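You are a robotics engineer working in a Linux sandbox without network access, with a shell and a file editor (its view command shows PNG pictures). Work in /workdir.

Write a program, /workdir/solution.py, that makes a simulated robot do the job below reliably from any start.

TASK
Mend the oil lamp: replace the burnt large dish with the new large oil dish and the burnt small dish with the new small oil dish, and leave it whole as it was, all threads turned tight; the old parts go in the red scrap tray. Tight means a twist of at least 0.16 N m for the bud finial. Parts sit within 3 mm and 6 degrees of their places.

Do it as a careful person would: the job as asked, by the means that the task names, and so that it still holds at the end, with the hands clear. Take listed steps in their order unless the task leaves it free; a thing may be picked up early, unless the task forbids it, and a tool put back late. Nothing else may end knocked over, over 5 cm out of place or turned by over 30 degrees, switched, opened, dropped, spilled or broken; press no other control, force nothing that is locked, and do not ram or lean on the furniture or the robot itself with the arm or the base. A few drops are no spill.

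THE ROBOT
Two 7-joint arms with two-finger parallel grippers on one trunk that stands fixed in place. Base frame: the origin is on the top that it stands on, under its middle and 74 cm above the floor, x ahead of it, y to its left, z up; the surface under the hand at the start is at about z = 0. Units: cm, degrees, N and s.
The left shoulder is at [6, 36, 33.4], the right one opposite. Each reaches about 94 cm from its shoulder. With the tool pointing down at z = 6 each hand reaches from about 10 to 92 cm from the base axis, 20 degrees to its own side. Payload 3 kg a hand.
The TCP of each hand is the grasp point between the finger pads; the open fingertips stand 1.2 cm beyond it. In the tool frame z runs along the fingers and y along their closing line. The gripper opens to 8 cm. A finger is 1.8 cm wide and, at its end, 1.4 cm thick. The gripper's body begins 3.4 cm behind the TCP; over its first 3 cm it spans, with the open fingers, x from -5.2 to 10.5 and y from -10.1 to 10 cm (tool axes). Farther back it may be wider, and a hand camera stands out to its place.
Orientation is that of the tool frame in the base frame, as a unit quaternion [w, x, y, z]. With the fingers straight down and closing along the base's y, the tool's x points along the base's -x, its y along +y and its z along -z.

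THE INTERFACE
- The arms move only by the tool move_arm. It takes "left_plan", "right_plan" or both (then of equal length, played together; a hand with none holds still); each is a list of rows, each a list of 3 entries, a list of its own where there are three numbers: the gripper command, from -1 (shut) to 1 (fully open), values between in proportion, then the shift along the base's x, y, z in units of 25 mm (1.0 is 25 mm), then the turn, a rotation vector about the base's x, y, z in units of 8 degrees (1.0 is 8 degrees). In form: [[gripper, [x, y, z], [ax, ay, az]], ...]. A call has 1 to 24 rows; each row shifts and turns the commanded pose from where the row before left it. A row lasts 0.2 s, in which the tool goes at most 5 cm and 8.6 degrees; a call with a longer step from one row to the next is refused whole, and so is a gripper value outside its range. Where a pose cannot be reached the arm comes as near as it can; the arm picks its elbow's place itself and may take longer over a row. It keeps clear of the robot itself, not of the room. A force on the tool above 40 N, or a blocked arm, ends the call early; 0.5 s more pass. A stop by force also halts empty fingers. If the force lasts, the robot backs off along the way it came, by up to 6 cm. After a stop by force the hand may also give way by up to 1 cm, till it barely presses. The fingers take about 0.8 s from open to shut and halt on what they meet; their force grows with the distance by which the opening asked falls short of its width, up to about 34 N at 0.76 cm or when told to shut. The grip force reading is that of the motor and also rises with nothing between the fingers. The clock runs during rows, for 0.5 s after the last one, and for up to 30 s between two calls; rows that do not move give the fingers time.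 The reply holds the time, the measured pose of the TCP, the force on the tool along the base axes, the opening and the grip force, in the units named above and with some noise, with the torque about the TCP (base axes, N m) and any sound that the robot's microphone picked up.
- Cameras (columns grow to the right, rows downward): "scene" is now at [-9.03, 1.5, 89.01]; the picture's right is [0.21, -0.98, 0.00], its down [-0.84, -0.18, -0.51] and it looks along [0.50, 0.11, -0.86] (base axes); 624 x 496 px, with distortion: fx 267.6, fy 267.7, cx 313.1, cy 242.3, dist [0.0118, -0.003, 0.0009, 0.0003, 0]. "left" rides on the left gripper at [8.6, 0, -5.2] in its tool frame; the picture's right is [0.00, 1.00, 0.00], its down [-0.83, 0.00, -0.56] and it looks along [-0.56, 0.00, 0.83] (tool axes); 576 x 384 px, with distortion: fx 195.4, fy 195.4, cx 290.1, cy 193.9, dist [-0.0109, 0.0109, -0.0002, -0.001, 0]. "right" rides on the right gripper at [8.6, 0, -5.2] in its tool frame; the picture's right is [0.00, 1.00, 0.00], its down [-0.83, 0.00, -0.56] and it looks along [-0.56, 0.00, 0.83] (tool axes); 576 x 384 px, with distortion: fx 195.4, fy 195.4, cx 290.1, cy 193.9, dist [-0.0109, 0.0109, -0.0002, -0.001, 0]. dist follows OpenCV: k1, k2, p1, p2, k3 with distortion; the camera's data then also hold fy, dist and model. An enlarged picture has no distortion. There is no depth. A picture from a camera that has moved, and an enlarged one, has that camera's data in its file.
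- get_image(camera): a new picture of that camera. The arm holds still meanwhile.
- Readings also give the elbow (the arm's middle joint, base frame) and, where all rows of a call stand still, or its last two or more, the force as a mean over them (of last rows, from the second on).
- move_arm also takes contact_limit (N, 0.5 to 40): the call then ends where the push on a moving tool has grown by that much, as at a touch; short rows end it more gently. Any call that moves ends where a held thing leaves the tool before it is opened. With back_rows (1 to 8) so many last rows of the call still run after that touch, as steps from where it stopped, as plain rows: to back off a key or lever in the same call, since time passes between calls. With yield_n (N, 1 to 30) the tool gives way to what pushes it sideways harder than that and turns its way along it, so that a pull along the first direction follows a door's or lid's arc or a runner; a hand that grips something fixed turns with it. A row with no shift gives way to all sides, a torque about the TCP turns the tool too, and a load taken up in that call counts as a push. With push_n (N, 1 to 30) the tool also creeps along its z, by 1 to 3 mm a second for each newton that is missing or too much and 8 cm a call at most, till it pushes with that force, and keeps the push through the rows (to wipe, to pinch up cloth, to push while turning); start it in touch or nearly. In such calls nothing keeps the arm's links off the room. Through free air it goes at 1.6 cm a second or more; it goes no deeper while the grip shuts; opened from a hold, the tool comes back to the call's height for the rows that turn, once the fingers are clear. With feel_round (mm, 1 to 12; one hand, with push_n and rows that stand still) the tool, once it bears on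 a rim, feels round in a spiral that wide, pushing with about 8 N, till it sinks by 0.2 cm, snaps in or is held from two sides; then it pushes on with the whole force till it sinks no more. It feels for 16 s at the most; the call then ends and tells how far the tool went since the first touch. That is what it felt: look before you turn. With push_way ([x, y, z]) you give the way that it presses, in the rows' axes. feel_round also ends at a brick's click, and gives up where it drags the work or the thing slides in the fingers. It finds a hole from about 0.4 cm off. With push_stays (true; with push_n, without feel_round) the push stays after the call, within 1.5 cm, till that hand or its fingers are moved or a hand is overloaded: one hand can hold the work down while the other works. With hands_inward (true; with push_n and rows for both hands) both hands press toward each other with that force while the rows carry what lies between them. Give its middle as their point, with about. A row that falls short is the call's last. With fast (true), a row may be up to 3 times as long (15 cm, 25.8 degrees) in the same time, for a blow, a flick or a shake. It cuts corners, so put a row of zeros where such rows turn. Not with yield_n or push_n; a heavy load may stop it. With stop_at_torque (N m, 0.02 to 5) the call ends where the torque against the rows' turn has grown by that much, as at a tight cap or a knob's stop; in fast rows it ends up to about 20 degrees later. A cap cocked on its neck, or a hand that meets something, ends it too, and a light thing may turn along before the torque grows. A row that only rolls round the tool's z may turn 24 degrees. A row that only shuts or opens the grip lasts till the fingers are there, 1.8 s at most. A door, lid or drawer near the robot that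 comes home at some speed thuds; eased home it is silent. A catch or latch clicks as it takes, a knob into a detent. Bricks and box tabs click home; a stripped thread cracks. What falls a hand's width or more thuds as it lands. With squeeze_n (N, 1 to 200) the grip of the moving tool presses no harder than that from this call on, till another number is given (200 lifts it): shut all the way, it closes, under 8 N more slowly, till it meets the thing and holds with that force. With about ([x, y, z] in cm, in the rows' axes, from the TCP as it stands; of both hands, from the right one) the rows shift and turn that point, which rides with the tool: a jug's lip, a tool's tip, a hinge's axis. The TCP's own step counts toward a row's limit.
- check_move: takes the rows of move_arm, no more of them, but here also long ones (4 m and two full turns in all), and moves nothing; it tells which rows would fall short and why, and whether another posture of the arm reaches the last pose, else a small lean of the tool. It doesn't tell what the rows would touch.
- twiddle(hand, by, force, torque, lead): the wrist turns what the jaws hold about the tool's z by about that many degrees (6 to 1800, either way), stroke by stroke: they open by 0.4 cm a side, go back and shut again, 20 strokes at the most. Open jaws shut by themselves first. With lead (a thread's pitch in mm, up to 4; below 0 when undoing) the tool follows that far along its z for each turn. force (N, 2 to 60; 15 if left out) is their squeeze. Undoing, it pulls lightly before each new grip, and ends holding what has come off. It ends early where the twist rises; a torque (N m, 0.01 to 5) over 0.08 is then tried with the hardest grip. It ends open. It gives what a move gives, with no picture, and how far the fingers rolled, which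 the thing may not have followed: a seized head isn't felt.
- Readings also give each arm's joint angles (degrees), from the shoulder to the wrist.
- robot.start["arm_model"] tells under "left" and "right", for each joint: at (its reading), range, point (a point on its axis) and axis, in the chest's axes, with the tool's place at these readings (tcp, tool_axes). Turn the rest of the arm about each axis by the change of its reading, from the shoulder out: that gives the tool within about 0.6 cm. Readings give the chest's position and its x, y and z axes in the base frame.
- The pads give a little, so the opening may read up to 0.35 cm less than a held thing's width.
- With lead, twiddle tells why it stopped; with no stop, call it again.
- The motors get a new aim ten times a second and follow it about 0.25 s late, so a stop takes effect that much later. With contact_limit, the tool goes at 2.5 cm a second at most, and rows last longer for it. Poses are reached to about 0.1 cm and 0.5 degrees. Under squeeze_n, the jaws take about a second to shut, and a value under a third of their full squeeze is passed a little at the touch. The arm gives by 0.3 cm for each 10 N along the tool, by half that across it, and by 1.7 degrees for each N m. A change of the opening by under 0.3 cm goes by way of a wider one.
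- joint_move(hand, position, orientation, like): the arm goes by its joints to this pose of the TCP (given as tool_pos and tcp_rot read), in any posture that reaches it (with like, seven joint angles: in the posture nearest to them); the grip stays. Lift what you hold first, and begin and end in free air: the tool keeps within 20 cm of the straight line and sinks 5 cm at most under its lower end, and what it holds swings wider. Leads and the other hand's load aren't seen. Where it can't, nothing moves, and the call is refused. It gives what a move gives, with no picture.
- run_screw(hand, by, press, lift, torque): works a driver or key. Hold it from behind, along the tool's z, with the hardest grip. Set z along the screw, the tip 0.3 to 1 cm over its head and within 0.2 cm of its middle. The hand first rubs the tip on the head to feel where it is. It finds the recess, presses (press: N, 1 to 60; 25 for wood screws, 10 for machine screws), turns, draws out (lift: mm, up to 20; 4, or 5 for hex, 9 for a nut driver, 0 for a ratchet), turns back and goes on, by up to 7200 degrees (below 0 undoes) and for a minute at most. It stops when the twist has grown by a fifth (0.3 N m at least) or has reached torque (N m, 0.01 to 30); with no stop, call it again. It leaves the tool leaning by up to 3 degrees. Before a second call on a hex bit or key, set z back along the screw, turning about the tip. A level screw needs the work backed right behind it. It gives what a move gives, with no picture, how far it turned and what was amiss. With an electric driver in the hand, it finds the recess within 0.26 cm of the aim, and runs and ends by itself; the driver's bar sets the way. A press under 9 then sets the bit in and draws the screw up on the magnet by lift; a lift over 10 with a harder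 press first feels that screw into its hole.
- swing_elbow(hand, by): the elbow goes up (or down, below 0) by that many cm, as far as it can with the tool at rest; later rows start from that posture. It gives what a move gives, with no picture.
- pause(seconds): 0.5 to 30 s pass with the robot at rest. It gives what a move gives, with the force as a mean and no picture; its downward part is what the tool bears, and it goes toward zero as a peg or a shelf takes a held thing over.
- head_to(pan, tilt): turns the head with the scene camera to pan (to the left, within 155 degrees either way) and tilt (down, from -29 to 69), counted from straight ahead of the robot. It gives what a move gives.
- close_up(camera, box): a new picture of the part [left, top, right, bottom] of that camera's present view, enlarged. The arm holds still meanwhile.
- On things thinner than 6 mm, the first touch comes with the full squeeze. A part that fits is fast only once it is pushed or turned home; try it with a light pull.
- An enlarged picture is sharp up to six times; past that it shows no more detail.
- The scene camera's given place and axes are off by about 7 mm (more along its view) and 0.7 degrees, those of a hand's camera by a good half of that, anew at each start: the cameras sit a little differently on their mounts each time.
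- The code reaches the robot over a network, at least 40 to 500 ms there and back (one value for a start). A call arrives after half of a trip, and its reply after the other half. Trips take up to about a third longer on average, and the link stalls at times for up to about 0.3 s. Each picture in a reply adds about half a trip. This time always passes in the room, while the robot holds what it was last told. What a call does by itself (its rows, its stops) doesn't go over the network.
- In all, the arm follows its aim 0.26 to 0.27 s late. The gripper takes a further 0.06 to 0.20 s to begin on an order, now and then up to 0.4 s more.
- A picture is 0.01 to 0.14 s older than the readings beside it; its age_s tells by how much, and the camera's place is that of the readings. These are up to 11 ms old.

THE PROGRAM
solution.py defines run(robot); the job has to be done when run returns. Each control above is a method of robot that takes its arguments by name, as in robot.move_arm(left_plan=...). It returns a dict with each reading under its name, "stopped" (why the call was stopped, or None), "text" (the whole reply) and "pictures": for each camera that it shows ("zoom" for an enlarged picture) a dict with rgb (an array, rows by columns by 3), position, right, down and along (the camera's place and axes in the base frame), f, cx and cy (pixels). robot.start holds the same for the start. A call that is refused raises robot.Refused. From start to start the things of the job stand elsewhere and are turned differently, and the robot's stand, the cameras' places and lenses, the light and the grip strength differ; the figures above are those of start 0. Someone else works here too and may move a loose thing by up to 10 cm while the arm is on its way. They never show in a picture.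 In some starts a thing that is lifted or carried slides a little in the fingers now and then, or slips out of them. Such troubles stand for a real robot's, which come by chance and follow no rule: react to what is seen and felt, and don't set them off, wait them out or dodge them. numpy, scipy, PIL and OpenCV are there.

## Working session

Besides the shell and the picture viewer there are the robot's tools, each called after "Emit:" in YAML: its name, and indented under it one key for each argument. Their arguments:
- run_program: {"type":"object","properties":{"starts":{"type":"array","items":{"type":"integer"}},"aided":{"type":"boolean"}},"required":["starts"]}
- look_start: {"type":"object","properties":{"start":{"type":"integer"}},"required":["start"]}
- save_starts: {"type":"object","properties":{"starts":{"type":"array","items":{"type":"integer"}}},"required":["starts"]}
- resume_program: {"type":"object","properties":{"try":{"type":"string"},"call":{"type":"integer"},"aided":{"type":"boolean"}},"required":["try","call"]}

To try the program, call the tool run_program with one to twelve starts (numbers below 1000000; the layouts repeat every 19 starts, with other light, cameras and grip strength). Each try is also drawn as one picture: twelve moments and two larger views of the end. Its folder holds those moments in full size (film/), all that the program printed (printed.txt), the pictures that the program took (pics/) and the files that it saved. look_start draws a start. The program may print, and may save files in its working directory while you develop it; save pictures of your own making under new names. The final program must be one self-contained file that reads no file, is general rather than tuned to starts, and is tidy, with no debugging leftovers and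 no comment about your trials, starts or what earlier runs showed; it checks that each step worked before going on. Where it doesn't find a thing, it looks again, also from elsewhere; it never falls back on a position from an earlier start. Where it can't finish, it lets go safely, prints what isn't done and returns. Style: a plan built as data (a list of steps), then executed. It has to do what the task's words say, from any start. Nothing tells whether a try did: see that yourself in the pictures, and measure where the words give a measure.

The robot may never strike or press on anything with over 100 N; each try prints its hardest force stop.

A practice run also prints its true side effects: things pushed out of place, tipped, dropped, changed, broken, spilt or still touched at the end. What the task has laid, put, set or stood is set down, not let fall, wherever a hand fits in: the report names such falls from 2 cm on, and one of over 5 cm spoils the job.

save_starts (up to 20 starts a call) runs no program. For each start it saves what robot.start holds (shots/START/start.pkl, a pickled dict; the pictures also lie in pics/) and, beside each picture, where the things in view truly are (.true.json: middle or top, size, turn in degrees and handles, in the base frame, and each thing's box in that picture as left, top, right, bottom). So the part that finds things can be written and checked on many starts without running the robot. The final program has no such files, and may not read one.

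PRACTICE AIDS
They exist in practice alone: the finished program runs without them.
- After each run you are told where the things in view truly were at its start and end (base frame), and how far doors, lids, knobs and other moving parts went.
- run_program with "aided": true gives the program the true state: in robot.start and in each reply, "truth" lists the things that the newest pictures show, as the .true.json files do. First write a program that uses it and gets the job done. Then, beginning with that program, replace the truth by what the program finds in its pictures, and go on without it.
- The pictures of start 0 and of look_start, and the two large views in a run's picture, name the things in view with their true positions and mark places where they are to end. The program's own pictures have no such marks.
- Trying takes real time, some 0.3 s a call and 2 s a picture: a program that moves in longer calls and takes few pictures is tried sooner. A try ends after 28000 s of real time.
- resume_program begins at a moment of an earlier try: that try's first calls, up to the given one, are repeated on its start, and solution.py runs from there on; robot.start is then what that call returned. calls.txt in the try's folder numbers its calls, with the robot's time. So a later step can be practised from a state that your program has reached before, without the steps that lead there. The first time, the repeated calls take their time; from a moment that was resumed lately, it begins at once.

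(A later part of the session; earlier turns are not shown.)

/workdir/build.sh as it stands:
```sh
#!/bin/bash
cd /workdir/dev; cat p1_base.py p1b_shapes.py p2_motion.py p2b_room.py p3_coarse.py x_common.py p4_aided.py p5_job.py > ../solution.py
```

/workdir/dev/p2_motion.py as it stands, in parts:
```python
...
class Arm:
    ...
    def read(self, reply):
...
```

```bash
cd /workdir && cat dev/p2_motion.py dev/p2b_room.py
```

```text
# ---------------------------------------------------------------- the arms

# Balls (x, y, z, radius) in the tool frame that cover the hand, its camera and the wrist.
HAND_BALLS = np.array(
    [(x, y, -4.4, 1.0) for x in (-1.2, 1.2) for y in np.linspace(-9.2, 9.2, 15)]
    + [(0, y, -8.0, 3.2) for y in np.linspace(-7.2, 7.2, 7)]
    + [(-2.2, 0, -7.0, 3.2), (8.7, 0, -5.8, 2.4), (5.5, 0, -8.5, 2.5),
       (0, 0, -14.0, 7.0), (0, 0, -20.0, 6.5), (0, 0, -25.0, 6.0)])
FINGER_BALLS = np.array([(0, 0.7, z, 1.0) for z in (0.3, -1.0)] + [(0, 1.3, -2.4, 1.3)])
# From joint, to joint, share of the way, hinge, offset to both sides along the hinge, lift, radius.
LINK_BALLS = [(1, 2, 0.0, 1, 7.3, 0, 5.8), (1, 2, 0.0, 1, 4.0, -7, 5.8), (1, 2, 0.2, 1, 5.0, 0, 6.0),
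              (1, 2, 0.45, 1, 0, 0, 7.0), (1, 2, 0.75, 1, 0, 0, 7.5), (2, 3, 1.0, 3, 5.5, 0, 6.5),
              (3, 4, 0.3, 3, 0, 0, 9.0), (3, 4, 0.55, 5, 0, 0, 8.5), (3, 4, 0.8, 5, 5.0, 0, 6.0),
              (3, 4, 1.0, 5, 6.0, 0, 6.5)]
ROWS_PER_CALL = 24


class Chain:
    """The kinematics of one arm, with its elbow up."""

    def __init__(self, model, chest):
        self.readings = np.array(model["at"])
        self.limits = np.array(model["range"])
        self.points = np.array(model["point"]) + chest
        self.axes = unit(np.array(model["axis"]))
        self.tool = shift(np.array(model["tcp"]) + chest)
        self.tool[:3, :3] = np.array(model["tool_axes"]).T
        self.shoulder = self.points[0]
        self.sense = np.sign(self.axes[0, 2])

    def forward(self, angles):
        frame = np.tile(np.eye(4), (len(angles), 1, 1))
        points, axes = [], []
        for point, axis, change in zip(self.points, self.axes, (angles - self.readings).T):
            points.append(frame[:, :3, :3] @ point + frame[:, :3, 3])
            axes.append(frame[:, :3, :3] @ axis)
            joint = np.tile(np.eye(4), (len(angles), 1, 1))
            joint[:, :3, :3] = Rotation.from_rotvec(np.outer(change, axis), degrees=True).as_matrix()
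            joint[:, :3, 3] = point - joint[:, :3, :3] @ point
            frame = frame @ joint
        return np.stack(points, 1), np.stack(axes, 1), frame @ self.tool

    def spin(self, poses):
        """The tool's turn about the vertical, counted so that it lies in the wrist's range."""
        plain = poses @ FINGERS_DOWN
        spin = np.degrees(np.arctan2(plain[..., 1, 0] - plain[..., 0, 1], plain[..., 0, 0] + plain[..., 1, 1]))
        wrist = poses[..., :3, 3] - 20.0 * poses[..., :3, 2]
        middle = bearing(wrist - self.shoulder) - self.sense * self.limits[6].mean()
        return middle + wrap(spin - middle)

    def solve(self, poses):
        """For each pose: the balls that cover the arm, and by how many degrees it is inside the easy range."""
        heading = bearing(poses[:, :3, 3] - 20.0 * poses[:, :3, 2] - self.shoulder)
        angles = np.tile([0.0, 10.0, 0.0, 125.0, 0.0, 50.0, 0.0], (len(poses), 1))
        angles[:, 0] = self.sense * heading
        angles[:, 6] = self.sense * (heading - self.spin(poses))
        for _ in range(12):
            points, axes, tool = self.forward(angles)
            twist = Rotation.from_matrix(poses[:, :3, :3] @ np.swapaxes(tool[:, :3, :3], 1, 2)).as_rotvec()
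            error = np.hstack([poses[:, :3, 3] - tool[:, :3, 3], 20 * twist])
            slope = np.concatenate([np.cross(axes, tool[:, None, :3, 3] - points), 20 * axes], 2)
            slope[:, 2] = 0
            normal = slope @ np.swapaxes(slope, 1, 2) + np.eye(7)
            change = np.degrees(np.linalg.solve(normal, slope @ error[..., None])[..., 0])
            angles += change / np.maximum(1, np.abs(change).max(1, keepdims=True) / 25)
        low = np.array([-120, -60, -90, 58, -85, 10, self.limits[6, 0] + 20])
        high = np.array([120, 85, 90, 167, 85, 150, self.limits[6, 1] - 20])
        ease = np.minimum(angles - low, high - angles).min(1)
        return link_balls(points, axes), np.where(length(error) < 0.3, ease, -90.0)


def link_balls(points, axes):
    """Balls that cover an arm from the shoulder to the wrist, from its joints' places and axes."""
    return np.stack([np.insert(points[:, a] + share * (points[:, b] - points[:, a]) + side * axes[:, hinge] + lift * Z,
                               3, radius, 1)
                     for a, b, share, hinge, offset, lift, radius in LINK_BALLS for side in {offset, -offset}], 1)


def placed_balls(poses, balls):
    centres = carry(poses, balls[:, :3])
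    return np.concatenate([centres, np.broadcast_to(balls[:, 3:], centres.shape[:-1] + (1,))], -1)


def tool_balls(opening):
    finger = FINGER_BALLS + [0, opening / 2, 0, 0]
    return np.vstack([HAND_BALLS, finger, finger * [1, -1, 1, 1]])


class Arm:
    """One arm: its readings, the pose it was last told to take, and its plain moves."""

    def __init__(self, robot, name):
        self.robot, self.name = robot, name
        self.chain = Chain(robot.start["arm_model"][name], np.array(robot.start["chest position"]))
        self.read(robot.start)
        self.aim = self.pose
        self.grip = float(np.clip(self.width / 4 - 1, -1, 1))
        self.load = None
        self.hold = None

    def read(self, reply):
        w, x, y, z = reply[self.name + "_tcp_rot"]
        self.pose = shift(reply[self.name + "_tool_pos"])
        self.pose[:3, :3] = Rotation.from_quat([x, y, z, w]).as_matrix()
        self.force = np.array(reply.get(self.name + "_mean force", reply[self.name + "_wrist_force"]))
        self.moment = np.array(reply[self.name + "_moment"])
        self.width = reply[self.name + "_grip_width"]
        self.angles = np.array(reply[self.name + "_joint angles"])
        return reply

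    def balls(self):
        points, axes, _ = self.chain.forward(self.angles[None])
        return np.vstack([link_balls(points, axes)[0], placed_balls(self.pose, tool_balls(self.width))])

    def follow(self, poses, **options):
        """Go through the poses, one row each; return why the arm stopped early, or None."""
        for first in range(0, len(poses), ROWS_PER_CALL):
            rows = []
            for pose in poses[first:first + ROWS_PER_CALL]:
                step, rotation = difference(self.aim, pose)
                rows.append([self.grip, np.round(step / 2.5, 6).tolist(), np.round(rotation / 8, 6).tolist()])
                self.aim = pose
            reply = self.read(self.robot.move_arm(**{self.name + "_plan": rows}, **options))
            if reply["stopped"] or "out of reach" in reply["text"]:
                self.aim = self.pose
                return reply["stopped"] or "out of reach"
        return None

    def go(self, pose, pace=3.0, **options):
        return self.follow(line(self.aim, pose, pace), **options)

    def rest(self, rows=2):
        return self.follow([self.aim] * rows)

    def settle(self, pose, within=0.025):
        """Trim the commanded pose until the measured one is the pose asked for."""
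        for _ in range(4):
            step, rotation = difference(self.pose, pose)
            if length(step) < within and length(rotation) < 12 * within:
                break
            self.follow(line(self.aim, nudged(self.aim, step, rotation)) + [nudged(self.aim, step, rotation)])

    def set_jaws(self, opening, **options):
        self.grip = float(np.clip(opening / 4 - 1, -1, 1))
        return self.follow([self.aim], **options)


# ---------------------------------------------------------------- keeping clear

def outside_cylinder(points, radius, height):
    over = np.stack([length(points[..., :2]) - radius, np.abs(points[..., 2] - height / 2) - height / 2], -1)
    return length(np.maximum(over, 0)) + np.minimum(over.max(-1), 0)


def outside_rod(points, start, end, radius):
    start, way = np.array(start, float), np.subtract(end, start)
    share = np.clip((points - start) @ way / (way @ way), 0, 1)
    return length(points - start - share[..., None] * way) - radius


def gap_between(balls, others):
    """For each stack of balls, the smallest gap to any of the other balls."""
    centres, other_centres = balls[..., :3], others[:, :3]
    squares = (centres ** 2).sum(-1)[..., None] + (other_centres ** 2).sum(-1) - 2 * centres @ other_centres.T
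    return (np.sqrt(np.maximum(squares, 0)) - balls[..., 3:] - others[:, 3]).min((-1, -2))


def load_balls(shape, hold):
    radius, height = shape.bulk[0]
    if shape.rim:
        centres = np.vstack([ring(radius - 1.3, 1.2, np.arange(0, 360, 18)), ring(radius / 3, 1.2, ROUND[::2])])
        return placed_balls(hold, np.insert(centres, 3, 1.2, 1))
    return placed_balls(hold, np.array([(0, 0, z, radius) for z in (radius, height / 2)]))


class Room:
    """What is known to stand round the arms, and how well poses and ways keep clear of it."""

    def __init__(self, arms, parts):
        self.arms, self.parts = arms, parts
        self.walls = []
        self.leaflet = None
        self.tray = None

    def other(self, arm):
        return next(each for each in self.arms if each is not arm)

    def clearance(self, balls, ignored=()):
        """For each stack of balls, the room that is left beyond a safe margin."""
        points = balls[..., :3]
        gaps = [outside_rod(points, (0, 0, 0), (0, 0, 12), 6.5), outside_rod(points, (0, 0, 12), (-13, 0, 88), 5.5)]
        gaps += [distance - 3.0 - points @ way for way, distance in self.walls]
        for arm in self.arms:
            around = points - arm.chain.shoulder * [1, 1, 0]
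            gaps += [outside_cylinder(around, *size) for size in ((10.5, 4), (8.5, 14), (6.7, 39))]
        if self.leaflet is not None:
            x, y, z = np.moveaxis(carry(inverse(self.leaflet), points), -1, 0)
            across, up = unit(np.array([LEAFLET_HEIGHT, LEAFLET_HALF_DEPTH]))
            faces = np.maximum((np.abs(x) - LEAFLET_HALF_DEPTH) * across + z * up, z - LEAFLET_HEIGHT)
            gaps.append(np.maximum(faces, np.abs(y) - LEAFLET_HALF_WIDTH) - 2.0)
        if self.tray is not None:
            local = carry(inverse(self.tray), points)
            from_rim = (np.abs(local[..., :2]) - TRAY_HALF + 0.15).max(-1)
            gaps.append(np.hypot(from_rim, np.maximum(local[..., 2] - TRAY_HEIGHT + 0.2, 0)) - 0.7)
        for part in self.parts:
            if part.pose is not None and part.place != "hand" and part not in ignored:
                local = carry(inverse(part.pose), points)
                gaps += [outside_cylinder(local, *size) - 0.8 for size in part.shape.bulk]
        return (np.min(gaps, 0) - balls[..., 3]).min(-1)

    def comfort(self, arm, poses, opening=None, ignored=(), idle=None, loaded=False):
        """For each tool pose a mark up to 3: below 0 it is out of reach or too near to something."""
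        poses = np.asarray(poses)
        links, ease = arm.chain.solve(poses)
        balls = tool_balls(arm.width if opening is None else opening)
        if loaded:
            balls = np.vstack([balls, load_balls(arm.load.shape, arm.hold)])
        balls = np.concatenate([placed_balls(poses, balls), links[:, 7:] + [0, 0, 0, 1.5]], 1)
        idle = self.other(arm).balls() if idle is None else idle
        return np.min([self.clearance(balls, ignored), gap_between(balls, idle) - 1.0, ease / 6], 0).clip(None, 3)

    def route(self, arm, goal):
        """The lowest clear way to a pose: straight up, across, and straight down."""
        best_mark, best = -0.5, None
        lowest = max(arm.aim[2, 3], goal[2, 3])
        allowance = np.minimum(self.comfort(arm, [arm.aim, goal], loaded=arm.load is not None) - 1.0, 0)
        for height in [lowest] + [z for z in (13, 17, 21, 26, 32, 38, 45) if z > lowest + 1]:
            for bow in (0.0, 1.0, 2.0):
                legs = travel(arm.chain, arm.aim, goal, height, bow)
                marks = self.comfort(arm, legs, loaded=arm.load is not None)
                ends = np.exp(-np.arange(len(legs)) / 4)
                mark = (marks - np.minimum(allowance[0] * ends, allowance[1] * ends[::-1])).min()
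                if mark > 0.7:
                    return legs
                if mark > best_mark + 0.1:
                    best_mark, best = mark, legs
        return best


def travel(chain, start, goal, height, bow):
    """Poses from start to goal by way of a height. The way bows out round the shoulder by bow."""
    first, last = raised(start, height - start[2, 3]), raised(goal, height - goal[2, 3])
    spin, last_spin = chain.spin(start), chain.spin(goal)
    plain = first @ turn(Z, spin)
    step, rotation = difference(plain, last @ turn(Z, last_spin))
    count = int(max(length(step) * (1 + 0.25 * bow) / 4.2, (length(rotation) + abs(last_spin - spin)) / 8.2)) + 1
    out = (first[:3, 3] - chain.shoulder) * [1, 1, 0]
    across = []
    for share in np.arange(1, count + 1) / count:
        here = out + share * step
        arc = unit(here) * ((1 - share) * length(out) + share * length(out + step))
        across.append(nudged(plain, share * step + bow * (arc - here), share * rotation)
                      @ turn(Z, -spin - share * (last_spin - spin)))
    legs = [first] + across + [goal]
    return [pose for a, b in zip([start] + legs, legs) for pose in line(a, b, 4.8, 8.5)]
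```

```bash
cd /workdir && cat dev/p3_coarse.py dev/x_common.py dev/p4_aided.py
```

```text
# ---------------------------------------------------------------- pictures

def camera_pose(data):
    pose = shift(data["position"])
    axes = np.array([data["right"], data["down"], data["along"]]).T
    pose[:3, :3] = Rotation.from_matrix(axes).as_matrix()
    return pose


def grid(*axes):
    return np.stack(np.meshgrid(*axes, indexing="ij"), -1).reshape(-1, len(axes)).astype(float)


def span(half, step):
    return np.arange(-round(half / step), round(half / step) + 1) * step


class Picture:
    """A picture with its camera. For a hand's camera, tool and opening tell where the hand was."""

    def __init__(self, data):
        self.rgb = np.asarray(data["rgb"], np.float32)
        self.camera = camera_pose(data)
        self.focal = np.array([data["f"], data.get("fy", data["f"])])
        self.centre = np.array([data["cx"], data["cy"]])
        self.distortion = data.get("dist")
        self.size = np.array(self.rgb.shape[1::-1])
        self.tool = None
        self.opening = None
        self.colours = {}

    def project(self, points, camera=None):
        camera = self.camera if camera is None else camera
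        local = (points - camera[:3, 3]) @ camera[:3, :3]
        flat = np.clip(local[..., :2] / np.maximum(local[..., 2:], 1e-3), -4, 4)
        if self.distortion is not None:
            square = (flat ** 2).sum(-1, keepdims=True)
            flat = flat * np.clip(1 + square * (self.distortion[0] + square * self.distortion[1]), 0.8, 1.3)
        return flat * self.focal + self.centre

    def shows(self, pixels, border=0):
        return np.all((pixels >= border) & (pixels <= self.size - 1 - border), -1)

    def sample(self, layer, pixels):
        index = np.clip(np.rint(pixels).astype(int), 0, self.size - 1)
        return layer[index[..., 1], index[..., 0]] * self.shows(pixels)

    def sort_colours(self, robot_balls):
        """Make a layer for each colour: 1 where it is, -1 where it is not, 0 behind the robot."""
        logs = np.log(cv2.GaussianBlur(self.rgb, (0, 0), 0.7) + 6)
        red, green, blue = np.moveaxis(logs, -1, 0)
        brown = (np.abs(red - green - 0.33) < 0.17) & (np.abs(green - blue - 0.32) < 0.2)
        table = self.project(grid(np.arange(0, 56, 0.5), np.arange(-70, 60, 0.5), [0]))
        columns, rows = np.rint(table[self.sample(brown, table)]).astype(int).T
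        if len(rows) < 50:
            raise Trouble("the table is not in view")
        red, green, blue = np.moveaxis(logs - np.median(logs[rows, columns], 0), -1, 0)
        yellowness, redness = green - blue, red - green
        pale = (redness < -0.13) & (yellowness < 0.1)
        brass = yellowness > 0.33
        glare = (self.rgb[..., :2].min(-1) > 235) & ndimage.binary_fill_holes(
            ndimage.binary_closing(brass, iterations=2))
        layers = {"brass": brass | glare,
                  "red": redness > 0.35,
                  "dark": (green < -0.3) & (redness < 0.35) & (yellowness > -0.12),
                  "paper": (green > 0.55) & (yellowness < 0.05) & (redness > -0.42),
                  "wood": (np.abs(redness) < 0.13) & (np.abs(yellowness) < 0.2) & (green > -0.55)}
        layers["lamp"] = layers["brass"] | layers["dark"]
        robot = np.zeros(green.shape, np.uint8)
        around = unit(grid(*[[-1, -0.4, 0.4, 1]] * 3))
        for *centre, radius in robot_balls:
            if (centre - self.camera[:3, 3]) @ self.camera[:3, 2] > radius:
                hull = cv2.convexHull(self.project(centre + radius * around).astype(np.int32))
                cv2.fillConvexPoly(robot, hull, 1)
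        seen = ~((robot > 0) & pale & ~glare)
        self.colours = {name: (2.0 * layer - 1) * seen for name, layer in layers.items()}
        return self

    def colour_at(self, name, points):
        return self.sample(self.colours[name], self.project(points))


# ---------------------------------------------------------------- finding things by colour

# A pattern is a list of (points, colour, weight); a weight below 0 asks for any other colour.
ROUND = np.arange(0, 360, 30.0)


def frame_points(half_x, half_y, height):
    along = np.linspace(-0.85, 0.85, 5)
    return np.vstack([grid(along * half_x, [-half_y, half_y], [height]),
                      grid([-half_x, half_x], along * half_y, [height])])


def dish_pattern(radius, colour):
    inside = np.vstack([ring(radius - 0.9, 1.6, ROUND), ring(radius / 2, 1.0, ROUND[::2])])
    return [(inside, colour, 0.55), (ring(radius + 1.4, 1.4, ROUND), colour, -0.3),
            (ring(radius + 2.5, 0.0, ROUND), "paper", -0.15)]


def leaflet_pattern():
    slope = np.hypot(LEAFLET_HALF_DEPTH, LEAFLET_HEIGHT) / 2
    face = shift([-LEAFLET_HALF_DEPTH / 2, 0, LEAFLET_HEIGHT / 2]) @ turn(
        Y, -np.degrees(np.arctan2(LEAFLET_HEIGHT, LEAFLET_HALF_DEPTH)))
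    front = grid([-LEAFLET_HALF_DEPTH - 1.5], np.linspace(-18, 18, 7), [0])
    return [(carry(face, frame_points(slope - 1.2, LEAFLET_HALF_WIDTH - 1.2, 0)), "paper", 0.55),
            (carry(face, frame_points(slope + 1.2, LEAFLET_HALF_WIDTH + 1.2, 0)), "paper", -0.3),
            (front, "wood", 0.15)]


def tray_pattern():
    return [(frame_points(*(TRAY_HALF - 1.0), 1.5), "red", 0.6),
            (frame_points(*(TRAY_HALF + 1.2), 1.5), "red", -0.4)]


def lamp_pattern():
    dishes = np.vstack([ring(5.0, 6.2, ROUND), ring(3.3, 12.0, ROUND)])
    return [(dishes, "dark", 0.4), (ring(5.3, 0.5, ROUND), "lamp", 0.25),
            (ring(0.4, 14.0, ROUND[::3]), "brass", 0.15), (ring(9.0, 4.0, ROUND), "lamp", -0.2)]


def match(picture, pattern, places):
    """How well a pattern fits at each of the places (x, y, yaw), from -1 to 1."""
    scores = np.zeros(len(places))
    for yaw in np.unique(places[:, 2]):
        chosen = places[:, 2] == yaw
        origins = places[chosen] * [1, 1, 0]
        for points, colour, weight in pattern:
            where = origins[:, None] + carry(turn(Z, yaw), points)
            scores[chosen] += weight * picture.colour_at(colour, where).mean(1)
    return scores


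def spot_pattern(picture, pattern, yaws=(0,), allowed=None):
    """The best fit of a pattern anywhere on the table, as (score, pose)."""
    step = 1.0 if len(yaws) == 1 else 2.0
    places = grid(np.arange(-10, 85, step), np.arange(-90, 80, step), yaws)
    if allowed is not None:
        places = places[allowed(places * [1, 1, 0])]
    places = places[match(picture, pattern, places).argmax()] + grid(
        span(3, 0.4), span(3, 0.4), [0] if len(yaws) == 1 else span(8, 1))
    scores = match(picture, pattern, places)
    x, y, yaw = places[scores >= scores.max() - 0.02].mean(0)
    return scores.max(), upright([x, y, 0], yaw)


def spot_wall(picture):
    """The yellow strip along the back wall: (the way to it, its distance, its right end), or None."""
    points = grid(np.arange(0, 120, 1.0), np.arange(-120, 120, 1.0), [0])
    points = points[picture.colour_at("brass", points) > 0]
    most, found = 120, None
    for way in ring(1.0, 0.0, np.arange(-75.0, 75.5)):
        counts = np.convolve(np.histogram(points @ way, np.arange(35, 130))[0], np.ones(6), "valid")
        if counts.max() > most:
            most, distance = counts.max(), 35.0 + counts.argmax()
            strip = points[np.abs(points @ way - distance - 3) < 3]
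            found = way, distance, np.percentile(strip @ np.cross(way, Z), 99)
    return found

np.set_printoptions(suppress=True,precision=2,linewidth=200)
def truth(r): return {t['name']:t for t in r['truth']}
def brief(r,*names):
    t=truth(r);print('   TRUE',{k:(v['centre'],v['yaw'],v['tilt']) for k,v in t.items() if 'centre' in v and any(n in k for n in names)})
def hub(t):
    k=.33 if 'large' in t['name'] else .22 if 'small' in t['name'] else 0
    c=np.array(t['centre'])-ring(k,0,t['yaw']-90);c[2]=t['foot_top_z'][0];return upright(c,t['yaw']-90)
def show(A,tag='',st=None):
    d,w=difference(A.aim,A.pose)
    print(tag,A.pose[:3,3],'err',d,w.round(1),'F',A.force,'M',A.moment,'w',A.width,A.angles.round().astype(int),(st or '')[:70])
def rimg(r,h,az,side,tilt=25):
    return turn(Z,az)@shift([r,0,h])@turn(Y,tilt)@turn(Z,90*side)@FINGERS_DOWN
def sweep(A,goal):
    s0,s1=A.chain.spin(A.aim),A.chain.spin(goal)
    a=A.aim@turn(Z,s0);b=goal@turn(Z,s1);d,w=difference(a,b)
    n=int(max(length(d)/4,(length(w)+abs(s1-s0))/8))+1
    P=[nudged(a,d*k/n,w*k/n)@turn(Z,-(s0+(s1-s0)*k/n)) for k in range(1,n+1)]
    e=A.chain.solve(np.array(P))[1]
    assert e[2:].min(initial=0)>-8,e
    st=A.follow(P+[goal]);assert not st,st
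def zoom(A,p,radius):
    c=carry(A.pose,np.array([[8.6,0,-5.2]]))[0]; M=A.pose[:3,:3]@np.array([[0,1,0],[-.8274,0,-.5617],[-.5617,0,.8274]]).T
    v=M.T@(np.array(p)-c)
    u=195.4*v[:2]/v[2]+[290,194]
    h=min(192,max(32,195.4*radius/v[2]));w=h*1.5
    u=np.clip(u,[w,h],[576-w,384-h])
    return A.robot.close_up(camera=A.name,box=[int(u[0]-w),int(u[1]-h),int(u[0]+w),int(u[1]+h)])
NAMES={'foot':'oil lamp foot','stem':'lamp stem','finial':'bud finial','new large dish':'large oil dish','new small dish':'small oil dish','burnt large dish':'burnt large dish','burnt small dish':'burnt small dish'}
import pickle
class Eye:
    n=0
    def __init__(self,robot,arm):
        self.robot,self.arm=robot,arm
        self.given=inverse(arm.pose)@camera_pose(robot.start['pictures'][arm.name])
        self.lens=Picture(robot.start['pictures'][arm.name]);self.calibrated=False
    def wide(self):
        self.reply=self.robot.get_image(camera=self.arm.name)
        p=Picture(self.reply['pictures'][self.arm.name]);p.tool=self.arm.pose;self.dump('wide',[]);return p
    def dump(self,kind,parts):
        Eye.n+=1
        if hasattr(self.robot,'mock'): return
        d=dict(kind=kind,hand=self.arm.name,given=self.given,width=self.arm.width,truth=truth(self.reply),pic=list(self.reply['pictures'].values())[0],parts=[(p.name,p.place,p.pose) for p in parts])
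        pickle.dump(d,open(f'v{Eye.n:03d}.pkl','wb'))
    def close_view(self,parts,kind='cal'):
        arm=self.arm
        if arm.load: arm.load.pose=arm.pose@arm.hold
        pts=np.vstack([carry(p.pose,ring(r+(.5 if p.measured else 2),z,ROUND)) for p in parts for r,h in p.shape.bulk for z in (0,h)])
        px=self.lens.project(pts,arm.pose@self.given)
        lo,hi=px.min(0).clip(0),np.minimum(px.max(0),self.lens.size)
        half=np.clip(((hi-lo)/self.lens.size).max()*1.05,1/6,1)*self.lens.size/2
        mid=np.clip((lo+hi)/2,half,self.lens.size-half)
        self.reply=self.robot.close_up(camera=arm.name,box=[int(round(v)) for v in (*(mid-half),*(mid+half))])
        self.dump(kind,parts)
        return self.reply
    def apply(self,reply,parts):
        if hasattr(self.robot,'mock'):
            for p in parts:
                if not p.measured: p.pose=hub(self.robot.mock[NAMES[p.name]])
                p.measured=True
            return
        T=truth(reply)
        for p in parts:
            t=T.get(NAMES[p.name])
            if t is None: print('   not seen',p.name);continue
            P=hub(t);P[2,3]=t['centre'][2]-t['size'][2]/2
            d=P[:3,3]-p.pose[:3,3];yaw=bearing(p.pose[:3,0]);dy=wrap(bearing(P[:3,0])-yaw,72) if p.shape.rim else 0
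            if length(d)>.15 or t['tilt']>1 or abs(dy)>2: print('   off',p.name,p.place,d,'tilt',t['tilt'],'yaw',round(dy))
            p.pose=upright(P[:3,3],yaw+dy);p.measured=True
            if p.place=='hand': self.arm.hold=inverse(self.arm.pose)@p.pose
    def measure(self,parts,room): self.apply(self.close_view(parts,'look'),parts)
    def calibrate(self,pics,parts): self.apply(pics[-1],parts);self.calibrated=True
    def measure_tray(self,room):
        self.wide();t=(self.robot.mock if hasattr(self.robot,'mock') else truth(self.reply)).get('red scrap tray')
        if t: room.tray=upright(t['centre'][:2],t['yaw'])
```

```bash
cd /workdir && cat dev/p5_job.py dev/mock.py
```

```text
# ---------------------------------------------------------------- the job

class Job:
    def __init__(self, robot):
        self.robot = robot
        self.arms = [Arm(robot, "left"), Arm(robot, "right")]
        self.eyes = {arm: Eye(robot, arm) for arm in self.arms}
        self.parts = {part.name: part for part in lamp_parts()}
        self.foot = self.parts["foot"]
        self.room = Room(self.arms, list(self.parts.values()))
        self.spouts = None
        self.spots = None
        self.scene_error = np.zeros(3)

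    # ------------------------------------------------------------ getting about

    def stack(self):
        return [part for part in self.room.parts if part.place == "lamp"]

    def travel_to(self, arm, goal):
        way = self.room.route(arm, goal)
        if way is None:
            raise Trouble(f"no clear way for the {arm.name} hand")
        stopped = arm.follow(way + [goal])
        if stopped:
            raise Trouble(f"the {arm.name} hand was stopped on its way: {stopped}")

    def resting_pose(self, idle, places):
        """Where an arm is out of the way while the other works at these places, and its balls there."""
        work = np.array([upright([*place[:2], z], spin) @ FINGERS_DOWN
                         for place in places for z in (5, 22) for spin in (0, 90)])
        links, ease = self.room.other(idle).chain.solve(work)
        busy = np.vstack([links[ease > -90].reshape(-1, 4),
                          [(*place[:2], z, 9.0) for place in places for z in (28, 36, 44)]])
        shoulder, outward = idle.chain.shoulder * [1, 1, 0], -idle.chain.sense
        poses = np.array([upright(shoulder + ring(reach, z, outward * heading), outward * heading) @ FINGERS_DOWN
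                          for reach, z in ((37, 36), (29, 44)) for heading in range(-30, 61, 10)])
        poses = poses[self.room.comfort(idle, poses, idle=np.array([[0, 0, -99.0, 0]])) > 0]
        balls = np.concatenate([idle.chain.solve(poses)[0], placed_balls(poses, tool_balls(idle.width))], 1)
        poses, balls = np.concatenate([[idle.aim], poses]), np.concatenate([[idle.balls()], balls])
        marks = (np.minimum(gap_between(balls[:, :7], busy), 3) * 3 + np.minimum(gap_between(balls[:, 7:], busy), 18)
                 - 0.03 * length(poses[:, :3, 3] - idle.aim[:3, 3]))
        marks[0] += 2 if idle.aim[2, 3] > 30 else -5
        return poses[marks.argmax()], balls[marks.argmax()]

    def make_way_for(self, arm, places):
        idle = self.room.other(arm)
        pose, _ = self.resting_pose(idle, places)
        if not np.allclose(pose, idle.aim):
            self.travel_to(idle, pose)

    # ------------------------------------------------------------ looking round

    def robot_balls(self):
        columns = [(*arm.chain.shoulder[:2], z, 8.0) for arm in self.arms for z in (4, 14, 24)]
        return np.vstack([arm.balls() for arm in self.arms] + [columns]) + [0, 0, 0, 2.5]

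    def overview(self):
        picture = Picture(self.robot.get_image(camera="scene")["pictures"]["scene"])
        picture.camera[:3, 3] -= self.scene_error
        return picture.sort_colours(self.robot_balls())

    def hand_view(self, arm):
        return self.eyes[arm].wide().sort_colours(self.robot_balls())

    def views(self):
        """Pictures of the table, one after the other: from the head, then from the hands at many places."""
        yield self.overview()
        for heading, facing in ((35, 180), (0, 180), (-35, 0), (-35, 180), (-65, 90), (10, 0)):
            for arm in self.arms:
                outward = -arm.chain.sense
                place = arm.chain.shoulder * [1, 1, 0] + ring(40, 36, outward * heading)
                pose = upright(place, outward * (heading - facing)) @ FINGERS_DOWN
                if arm.load is None and self.room.comfort(arm, [pose])[0] > 0 and self.room.route(arm, pose):
                    self.travel_to(arm, pose)
                    yield self.hand_view(arm)

    def on_open_table(self, points):
        free = np.all([points @ way < distance - 4 for way, distance in self.room.walls], 0)
        if self.room.leaflet is not None:
            x, y, _ = carry(inverse(self.room.leaflet), points).T
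            free &= (x < -LEAFLET_HALF_DEPTH) | (np.abs(y) > LEAFLET_HALF_WIDTH)
        return free

    def note_walls(self, picture):
        found = spot_wall(picture)
        if found:
            way, distance, end = found
            side = np.cross(way, Z)
            known = [arm.pose[:3, 3] @ side + 14 for arm in self.arms] + [far for _, far in self.room.walls[1:]]
            self.room.walls = [(way, distance), (side, max(end + 5, *known))]

    def survey(self):
        """Draw the arms back and find the walls, the leaflet, the tray, the lamp and the new dishes."""
        room = self.room
        self.note_walls(Picture(self.robot.start["pictures"]["scene"]).sort_colours(self.robot_balls()))
        for arm in self.arms:
            arm.grip = 0.0
            self.travel_to(arm, self.resting_pose(arm, [(x, 0, 0) for x in (25, 45, 65)])[0])
        wanted = {"leaflet": (leaflet_pattern(), span(70, 5), 0.55), "tray": (tray_pattern(), range(0, 180, 10), 0.4),
                  "lamp": (lamp_pattern(), [0], 0.65)}
        wanted.update({part.name: (dish_pattern(part.shape.rim, "brass"), [0], 0.82)
                       for part in room.parts if part.place == "table"})
        found, from_head, pictures = {}, [], []
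        for picture in self.views():
            pictures.append(picture)
            if picture.tool is None or not room.walls:
                self.note_walls(picture)
            for name, (pattern, yaws, enough) in wanted.items():
                if name not in found and room.walls:
                    score, pose = spot_pattern(picture, pattern, yaws, None if name == "leaflet" else self.on_open_table)
                    if score > enough:
                        found[name] = pose
                        from_head += [name] * (picture.tool is None)
                room.leaflet = found.get("leaflet")
            if len(found) == len(wanted):
                break
        else:
            raise Trouble("not found: " + ", ".join(sorted(set(wanted) - set(found))))
        self.note_places(found)
        self.measure_lamp()
        if "lamp" in from_head:
            error = found["lamp"][:3, 3] - self.foot.pose[:3, 3]
            self.scene_error = error * (length(error) < 4)
        del found["lamp"]
        self.note_places({name: shift(-self.scene_error * (name in from_head)) @ pose for name, pose in found.items()})
        spots = grid(np.arange(9, 66, 3), np.arange(-69, 61, 3), [0])
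        around = spots[:, None] + np.vstack([ring(3, 0, ROUND), ring(8, 0, ROUND)])
        bare = np.any([picture.colour_at("wood", around) > 0 for picture in pictures], 0).mean(1) > 0.9
        self.spots = spots[bare & self.on_open_table(spots)]

    def note_places(self, found):
        self.room.leaflet, self.room.tray = found["leaflet"], found["tray"]
        for part in self.room.parts:
            if part.name in found:
                part.pose = found[part.name]
            elif "lamp" in found:
                part.pose = raised(found["lamp"], part.seat)

    def spin_range(self, arm, point, opening, ignored, idle=None):
        """The widest range of spins, as (least, most, mark), through which the tool can turn at a point."""
        middle = bearing(point - arm.chain.shoulder) - arm.chain.sense * arm.chain.limits[6].mean()
        spins = middle + span(140, 5)
        marks = self.room.comfort(arm, [upright(point, spin) @ FINGERS_DOWN for spin in spins], opening, ignored, idle)
        runs, count = ndimage.label(marks > 0)
        if not count:
            return middle, middle, -1.0
        longest = runs == np.bincount(runs)[1:].argmax() + 1
        return spins[longest][0], spins[longest][-1], marks[longest].max()

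    def screwing_arm(self):
        """The arm that has the most room to turn the finial."""
        point = self.foot.pose[:3, 3] + Z * (self.parts["finial"].seat + FINIAL.grip[1])

        def room_to_turn(arm):
            _, idle = self.resting_pose(self.room.other(arm), [point])
            least, most, mark = self.spin_range(arm, point, FINIAL.opening, self.stack(), idle)
            return (most - least) * min(mark, 1.0) + (arm.name == "right")
        return max(self.arms, key=room_to_turn)

    def calibrate(self, arm, parts):
        """Learn how a hand's camera really sits, by looking at the same parts from three sides."""
        eye = self.eyes[arm]
        top = max(part.pose[2, 3] + part.shape.bulk[-1][1] for part in parts)
        point = parts[0].pose[:3, 3] * [1, 1, 0] + Z * (top + 5)
        least, most, _ = self.spin_range(arm, point, arm.width, ())
        half = min(90, (most - least) / 2)
        now = arm.chain.spin(arm.aim)
        middle = np.clip(now + half * np.sign((least + most) / 2 - now), least + half, most - half)
        half *= 1 if now < middle else -1
        pictures = []
        for lift, spin in ((9, middle - half), (0, middle - half), (0, middle), (0, middle + half)):
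            self.travel_to(arm, upright(point + Z * lift, spin) @ FINGERS_DOWN)
            arm.rest()
            pictures.append(eye.close_view(parts))
        eye.calibrate(pictures, parts)

    def measure_lamp(self):
        arm = self.screwing_arm()
        self.make_way_for(arm, [self.foot.pose[:3, 3]])
        self.calibrate(arm, self.stack())
        self.spouts = bearing(self.parts["burnt large dish"].pose[:3, 0])

    # ------------------------------------------------------------ choosing hand, grip and place

    def lift_for(self, pose):
        """How far a part is lifted from a pose, or held over it: clear of the rod, if it is on the lamp."""
        return max(5.0, ROD_TOP + 2.0 - pose[2, 3]) if pose[2, 3] > 3 else 5.0

    def work_marks(self, arm, part, poses, tools, idle=None):
        """Marks for tool poses that take or set a part at the given poses (all at one height)."""
        ignored = [part] + (self.stack() if poses[0][2, 3] > 3 else [])
        above = shift(Z * self.lift_for(poses[0])) @ tools
        marks = self.room.comfort(arm, np.concatenate([tools, above]), part.shape.opening, ignored, idle)
        return marks.reshape(2, -1).min(0)

    def free_spots(self, part):
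        """Bare places on the table, each with its distance from whatever else is there."""
        room = self.room.clearance(np.insert(self.spots + Z, 3, part.shape.bulk[0][0], 1)[:, None], [part])
        room = np.minimum(room, length(self.spots - self.foot.pose[:3, 3]) - 13)
        return self.spots[room > 2], room[room > 2]

    def targets(self, part, destination):
        """Poses in which a part may be left at a destination, each with how welcome it is."""
        if destination == "lamp":
            yaws = self.spouts + SPOUT_SPACING * np.arange(5) if part.shape.rim else ROUND
            return np.array([upright(self.foot.pose[:3, 3] + Z * part.seat, yaw) for yaw in yaws]), np.zeros(len(yaws))
        if destination == "tray":
            radius = part.shape.bulk[0][0]
            half_x, half_y = TRAY_HALF - radius - 1.0
            places = carry(self.room.tray, grid(np.linspace(-half_x, half_x, 3), [-half_y, half_y], [TRAY_FLOOR]))
            gaps = np.full(len(places), 2.0)
            for other in self.room.parts:
                if other.place == "tray" and other is not part:
                    gaps = length(places - other.pose[:3, 3]) - radius - other.shape.bulk[0][0]
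            places, welcome = places[gaps > 0.2], np.minimum(gaps[gaps > 0.2], 2) / 4
        else:
            places, room = self.free_spots(part)
            welcome = np.minimum(room, 13) / 3 - length(places - self.foot.pose[:3, 3]) / 60
        yaws = np.arange(0, 360, 15 if destination == "tray" else 45)
        return np.array([upright(place, yaw) for place in places for yaw in yaws]), np.repeat(welcome, len(yaws))

    def goal_place(self, destination):
        return (self.room.tray if destination == "tray" else self.foot.pose)[:3, 3]

    def choose(self, part, destination):
        """How to move a part: (arm, grip, poses to leave it in, their welcome, where that is).

        Where no hand can both take it and bring it there, it is left where another grip can go on.
        """
        poses, welcome = self.targets(part, destination)
        if not len(poses):
            raise Trouble(f"there is no room for the {part.name}")
        ways = []
        for arm in self.arms:
            _, idle = self.resting_pose(self.room.other(arm), [part.pose[:3, 3], self.goal_place(destination)])
            for family in grips(part.shape):
                taking = self.work_marks(arm, part, [part.pose], part.pose @ family, idle)
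                setting = self.work_marks(arm, part, poses, poses @ family[0], idle)
                if part.shape is FINIAL and destination == "lamp" and arm is not self.screwing_arm():
                    setting[:] = -1
                turning = np.abs(arm.chain.spin(part.pose @ family) - arm.chain.spin(arm.aim))
                grip = family[(np.minimum(taking, 2) - turning / 400).argmax()]
                ways.append((arm, grip, taking.max(), setting.max(), idle))
        arm, grip, taking, setting, _ = max(ways, key=lambda way: min(*way[2:4], 1.5) + self.eyes[way[0]].calibrated / 2)
        if min(taking, setting) > 0.15:
            return arm, grip, destination, None
        places, room = self.free_spots(part)
        tools = np.array([upright(place, yaw) for place in places for yaw in ROUND])
        marks = [self.work_marks(way[0], part, tools, tools @ way[1], way[4]).reshape(len(places), -1) for way in ways]
        best = 0.0, None
        for first, first_marks in zip(ways, marks):
            for second, second_marks in zip(ways, marks):
                any_yaw = np.min([np.roll(second_marks, k, 1) for k in range(4)], 0).max(1)
                mark = np.minimum(np.minimum(first_marks.max(1), any_yaw), min(first[2], second[3], 1.5))
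                mark = np.where(mark > 0, mark + np.minimum(room, 8) / 8 - length(places - part.pose[:3, 3]) / 400, 0)
                if len(mark) and mark.max() > best[0]:
                    best = mark.max(), (first[0], first[1], "table", places[mark.argmax()])
        if best[1] is None:
            raise Trouble(f"no hand can bring the {part.name} to the {destination}")
        return best[1]

    def choose_target(self, arm, destination, spot):
        part = arm.load
        if spot is None:
            poses, welcome = self.targets(part, destination)
        else:
            poses, welcome = np.array([upright(spot, yaw) for yaw in ROUND]), 0.0
        if not len(poses):
            raise Trouble(f"there is no room for the {part.name}")
        tools = poses @ inverse(arm.hold)
        marks = self.work_marks(arm, part, poses, tools)
        if marks.max() < -0.2:
            raise Trouble(f"the {arm.name} hand cannot set the {part.name} down at the {destination}")
        turning = np.abs(arm.chain.spin(tools) - arm.chain.spin(arm.aim))
        return poses[np.where(marks > min(0.5, marks.max() - 0.01), np.minimum(marks, 2) + welcome - turning / 400, -99).argmax()]

    # ------------------------------------------------------------ taking and setting down

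    def look(self, arm, parts):
        self.eyes[arm].measure(parts, self.room)

    def take(self, arm, part, grip):
        shape, lift = part.shape, self.lift_for(part.pose)
        arm.grip = shape.opening / 4 - 1
        self.travel_to(arm, raised(part.pose @ grip, lift))
        self.look(arm, self.stack() if part.place == "lamp" else [part])
        tool = part.pose @ grip
        near = tool @ shift([0, 0, -2.2])
        arm.follow(line(arm.aim, near, 2.0) + [near])
        stopped = arm.go(tool, 0.5, contact_limit=5)
        if stopped:
            raise Trouble(stopped)
        arm.settle(tool, 0.06)
        arm.set_jaws(0)
        if abs(arm.width - shape.thickness) > 0.25:
            raise Trouble("missed")
        arm.load, arm.hold, part.place = part, inverse(arm.pose) @ part.pose, "hand"
        stopped = arm.go(raised(arm.aim, lift), 1.0)
        if stopped:
            raise Trouble(stopped)
        self.look(arm, [part])

    def lower(self, arm, tool, slow=0.5):
        """Bring a load down to the height of a tool pose, giving way sideways. Return how far above it stays."""
        height = tool[2, 3]
        for _ in range(8):
            before = arm.pose[2, 3]
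            levels, level = [], before
            while level > height - 0.3:
                level -= 0.45 if height + 0.7 < level < before - slow else 0.12
                levels.append(level)
            stopped = arm.follow([raised(arm.aim, level - before) for level in levels], contact_limit=3)
            show(arm, f'lower {arm.pose[2,3]-height:.2f}', stopped)  # DEV
            if not stopped or arm.pose[2, 3] < height + 0.2:
                break
            arm.rest(3)
            push = arm.force * [1, 1, 0]
            if length(push) > 1.0:
                arm.go(shift(unit(push) * (0.03 + length(push) / 70)) @ arm.aim)
            elif arm.pose[2, 3] > before - 0.05:
                break
        return arm.pose[2, 3] - height

    def let_go(self, arm, place):
        part = arm.load
        part.pose, part.place, arm.load = arm.pose @ arm.hold, place, None
        arm.aim = arm.pose
        above = raised(arm.aim, self.lift_for(part.pose))
        arm.set_jaws(part.shape.opening)
        back = arm.aim @ shift([0, 0, -2.2])
        arm.follow(line(arm.aim, back, 0.8) + line(back, above, 2.0) + [above])

    def put(self, arm, destination, spot):
        part = arm.load
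        pose = self.choose_target(arm, destination, spot)
        if destination == "tray":
            self.travel_to(arm, raised(pose, 14) @ inverse(arm.hold))
            self.eyes[arm].measure_tray(self.room)
            pose = self.choose_target(arm, destination, spot)
        self.travel_to(arm, raised(pose, self.lift_for(pose)) @ inverse(arm.hold))
        if destination == "lamp":
            self.look(arm, self.stack() + [part])
            pose[:2, 3] = self.foot.pose[:2, 3]
            tool = pose @ inverse(arm.hold)
            over = raised(tool, ROD_TOP + 0.25 - part.seat)
            arm.go(over)
            arm.rest(1)
            arm.settle(over, 0.04)
            if part.shape is FINIAL:
                gap = self.lower(arm, raised(tool, 0.5), 0.8)
                self.screw_on(arm)
            else:
                gap = self.lower(arm, tool, 0.8)
        else:
            tool = pose @ inverse(arm.hold)
            gap = self.lower(arm, tool, -0.1)
        if gap > 0.3:
            raise Trouble(f"not seated {gap}")
        self.let_go(arm, destination)
        self.look(arm, self.stack() if destination == "lamp" else [part])

    def move(self, name, destination):
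        part = self.parts[name]
        while part.place != destination:
            arm = next((arm for arm in self.arms if arm.load is part), None)
            stop, spot = destination, None
            if arm is None:
                arm, grip, stop, spot = self.choose(part, destination)
                print(name, arm.name, stop, spot)  # DEV
                self.make_way_for(arm, [part.pose[:3, 3], self.goal_place(stop) if spot is None else spot])
                if not self.eyes[arm].calibrated:
                    self.calibrate(arm, self.stack() if part.place == "lamp" else [part])
                    continue
                if not part.measured:
                    self.travel_to(arm, raised(part.pose @ grip, 8))
                    self.look(arm, [part])
                    continue
                self.take(arm, part, grip)
            self.put(arm, stop, spot)

    # ------------------------------------------------------------ the thread

    def strokes(self, arm):
        """The tool's pose on the finial, and the least and most spin of a stroke."""
        point = self.foot.pose[:3, 3] + Z * (self.parts["finial"].seat + FINIAL.grip[1])
        least, most, _ = self.spin_range(arm, point, FINIAL.opening, self.stack())
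        stroke = (most - least) // 45 * 45
        if stroke < 45:
            raise Trouble("there is no room to turn the finial")
        print('stroke', stroke)  # DEV
        return (least + most - stroke) / 2, (least + most + stroke) / 2

    def roll_to(self, arm, spin, pace=23.0, rise=0.0, **options):
        start, change = arm.aim, spin - arm.chain.spin(arm.aim)
        count = int(abs(change) / pace) + 1
        return arm.follow([raised(start, rise * k / count) @ turn(Z, -change * k / count)
                           for k in range(1, count + 1)], **options)

    def grip_finial(self, arm, spin, rise):
        """Turn the open hand back to a spin and shut it on the finial, which stands rise over its seat."""
        point = self.foot.pose[:3, 3] + Z * (self.parts["finial"].seat + FINIAL.grip[1] + rise)
        self.roll_to(arm, spin)
        arm.settle(upright(point, spin) @ FINGERS_DOWN, 0.1)
        arm.aim = arm.pose
        arm.set_jaws(0)

    def unscrew(self):
        finial, arm = self.parts["finial"], self.screwing_arm()
        self.make_way_for(arm, [self.foot.pose[:3, 3]])
        least, most = self.strokes(arm)
        arm.grip = FINIAL.opening / 4 - 1
        self.travel_to(arm, upright(finial.pose[:3, 3] + Z * (FINIAL.grip[1] + 5), least) @ FINGERS_DOWN)
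        self.look(arm, self.stack())
        arm.go(upright(finial.pose[:3, 3] + Z * FINIAL.grip[1], least) @ FINGERS_DOWN, 0.5, contact_limit=5)
        lead = THREAD_PITCH * (most - least) / 360
        for rise in np.arange(0, 1.2, lead):
            self.grip_finial(arm, least, rise)
            stopped = self.roll_to(arm, most, 20, lead)
            show(arm, f'undo {rise:.2f}', stopped)  # DEV
            if rise + lead > 0.45:
                hold = inverse(arm.pose) @ raised(finial.pose, rise + lead)
                pose = arm.aim
                stopped = arm.go(raised(arm.aim, 0.6), 0.1, contact_limit=3.5)
                show(arm, 'pull', stopped)  # DEV
                if not stopped:
                    break
                arm.go(pose)
            arm.set_jaws(3.4)
        arm.load, arm.hold, finial.place = finial, hold, "hand"
        arm.go(raised(arm.aim, 4), 1.0)
        self.look(arm, [finial])

    def screw_on(self, arm):
        least, most = self.strokes(arm)
        lead = THREAD_PITCH * (most - least) / 360
        rise = 0.62
        for _ in range(int(1.0 / lead) + 2):
            turned = THREAD_PITCH * (arm.chain.spin(arm.aim) - least) / 360
            stopped = self.roll_to(arm, least, 20, -turned, stop_at_torque=0.12)
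            show(arm, f'do {rise:.2f}', stopped)  # DEV
            if stopped:
                break
            rise = max(0.0, rise - turned)
            arm.set_jaws(3.4)
            self.grip_finial(arm, most, rise)
        reply = arm.read(self.robot.twiddle(hand=arm.name, by=90, force=30, torque=0.28, lead=1))
        print(reply['text'][reply['text'].index('head pan'):])  # DEV
        show(arm, 'twiddled')  # DEV


PLAN = [
    ("find the lamp, the new dishes and the tray", Job.survey, ()),
    ("unscrew the finial", Job.unscrew, ()),
    ("stand the finial aside", Job.move, ("finial", "table")),
    ("put the burnt small dish in the tray", Job.move, ("burnt small dish", "tray")),
    ("stand the stem aside", Job.move, ("stem", "table")),
    ("put the burnt large dish in the tray", Job.move, ("burnt large dish", "tray")),
    ("fit the new large dish", Job.move, ("new large dish", "lamp")),
    ("fit the stem", Job.move, ("stem", "lamp")),
    ("fit the new small dish", Job.move, ("new small dish", "lamp")),
    ("screw the finial on tight", Job.move, ("finial", "lamp")),
]


def run(robot):
    job = Job(robot)
    for title, action, arguments in PLAN:
        print('==', title)  # DEV
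        action(job, *arguments)
import sys,pickle,json,time,io,contextlib,traceback
sys.path.insert(0,'.')
import solution as S
from solution import *
class Mock:
    def __init__(s,i):
        s.start=pickle.load(open(f'shots/{i}/start.pkl','rb'));s.mock={}
        for c in ('scene','left','right'):
            for t in json.load(open(f'shots/{i}/pics/000_{c}.true.json'))['things']: s.mock[t['name']]=t
        s.state=dict(s.start);s.t=0;s.job=None
    def get_image(s,camera): return {'pictures':{camera:s.start['pictures'][camera]}}
    def close_up(s,camera,box): return {}
def angles(ch,pose):
    import scipy.optimize as o
    hd=bearing(pose[:3,3]-20*pose[:3,2]-ch.shoulder)
    q=np.array([ch.sense*hd,10,0,125,0,50,ch.sense*(hd-ch.spin(pose))])
    def f(x):
        d,w=difference(ch.forward(x[None])[2][0],pose);return np.r_[d,w/3,x[2]]
    return o.least_squares(f,q,xtol=1e-4).x
def run_one(i):
    R=Mock(i);J=Job(R);low=[9]
    def follow(arm,poses,**o):
        for a,b in zip([arm.aim]+poses,poses):
            d,w=difference(a,b);assert length(d)<=5 and length(w)<24
        if len(poses)>3 and 'contact_limit' not in o: low[0]=min(low[0],arm.chain.solve(np.array(poses))[1].min())
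        R.t+=.2*len(poses)+.7*np.ceil(len(poses)/24);arm.aim=arm.pose=poses[-1];arm.angles=angles(arm.chain,arm.pose)
        arm.width=(arm.grip+1)*4
        if arm.grip==-1: arm.width=R.cur.shape.thickness
    S.Arm.follow=follow;S.show=lambda *a:None
    def lower(s,arm,tool,slow=0): arm.go(tool,.3);return 0
    S.Job.lower=lower
    S.Job.screw_on=lambda s,a:None
    b0=J.robot_balls();J.robot_balls=lambda:b0
    if i%19==0:
        o=S.spot_pattern
        S.spot_pattern=lambda p,pat,y=(0,),a=None:(1,hub(R.mock['large oil dish'])) if abs(pat[0][0][0,0]-LARGE_DISH.rim+.9)<.01 and pat[0][1]=='brass' else o(p,pat,y,a)
    out=f'{i}:'
    for title,act,args in PLAN:
        R.cur=J.parts[args[0] if args else 'finial'];buf=io.StringIO()
        try:
            with contextlib.redirect_stdout(buf): act(J,*args)
        except Trouble as e: out+=' '+buf.getvalue()+f' FAIL {title}: {e}';break
        L=[];[L.append(l) for l in buf.getvalue().split('\n') if l and l not in L]
        out+=' | '+','.join(l.replace(R.cur.name+' ','').replace(' None','').replace('right','R').replace('left','L') for l in L)
        if args[1:]==('table',): out+=str(R.cur.pose[:2,3].round())
    if i%19==0: S.spot_pattern=o
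    print(out,f'T={R.t:.0f} ease {low[0]:.0f}')
if __name__=='__main__':
    for i in (map(int,sys.argv[1:]) if sys.argv[1:] else range(19)):
        run_one(i)
```

```bash
cd /workdir && python3 - <<'E'
import re
s=open('dev/mock.py').read()
s=s.replace("        s.state=dict(s.start)","""        if 'lamp stem' not in s.mock:
            f=s.mock['oil lamp foot'];s.mock['lamp stem']=dict(name='lamp stem',centre=[*f['centre'][:2],7.5],yaw=0,foot_top_z=[4.7,10.3])
        s.state=dict(s.start)""")
open('dev/mock.py','w').write(s)
E
./build.sh; time python3 dev/mock.py 2>&1 | tail -40
```

```text
0: |  | stroke 270.0 | [ 57. -24.] | L tray | L table[54. 60.] | L tray | L lamp | L lamp | L lamp | R lamp T=313 ease 0
1: |  | stroke 270.0  FAIL stand the finial aside: no clear way for the right hand T=91 ease 9
2: |  | stroke 270.0 | [ 63. -66.] | R tray | R table[ 45. -69.] | R tray | L lamp | R lamp | L lamp | R lamp T=289 ease 1
3: |  | stroke 270.0 | [63. 24.] | R tray | L table[60. 42.] | R tray | L lamp,R lamp | L lamp | L lamp | L lamp T=314 ease 3
4: |  | stroke 270.0 | [ 51. -15.] | R tray | L table[ 36. -33.] burnt large dish right tray None
 FAIL put the burnt large dish in the tray: no clear way for the left hand T=165 ease -2
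5: |  | stroke 270.0 | [51.  9.] | R tray | L table[54. 24.] | R tray  FAIL fit the new large dish: no hand can bring the new large dish to the lamp T=197 ease -14
6: |  | stroke 270.0 | [39. -6.] | R tray | L table[ 51. -18.] | R tray | R lamp,L lamp | L lamp | L lamp | L lamp T=299 ease -7
7: |  | stroke 270.0 | [60. 33.] | R tray | L table[51. 45.] | R tray | L lamp | L lamp | R lamp | L lamp T=327 ease -4
8: |  | stroke 270.0 | [ 48. -21.] | R tray | L table[36. -6.] | R tray | L lamp | L lamp | L lamp | L lamp T=294 ease -11
9: |  | stroke 270.0 | [63. 33.] | R tray | L table[57. 48.] | R tray | R lamp | L lamp | L lamp | L lamp T=312 ease -1
10: |  | stroke 270.0 | [60. 42.] | L tray | L table[54. 57.] | L tray | L lamp | L lamp new small dish right lamp None
 FAIL fit the new small dish: no clear way for the right hand T=250 ease 9
11: |  | stroke 270.0 | [24. 15.] | R tray | R table[33.  3.] | R tray | R lamp | R lamp | R lamp | R lamp T=264 ease 6
12: |  | stroke 270.0 | [ 60. -48.] | R tray | R table[33. 27.] | R tray | R lamp | R lamp | L lamp | R lamp T=286 ease -8
13: |  | stroke 270.0 | [ 63. -66.] | R tray | R table[ 45. -69.] | R tray | L lamp stem right lamp None
 FAIL fit the stem: no clear way for the left hand T=216 ease 6
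14:  FAIL find the lamp, the new dishes and the tray: no clear way for the left hand T=8 ease 9
15: |   FAIL unscrew the finial: there is no room to turn the finial T=17 ease -17
16: |   FAIL unscrew the finial: there is no room to turn the finial T=18 ease -32
17: |  | stroke 270.0 | [57. 18.] | R tray | L table[54. 36.] | R tray | R lamp,L lamp | L lamp | L lamp | L lamp T=314 ease -9
18: |   FAIL unscrew the finial: there is no room to turn the finial T=18 ease -14
real	1m38.483s
user	1m33.804s
sys	0m6.638s
```

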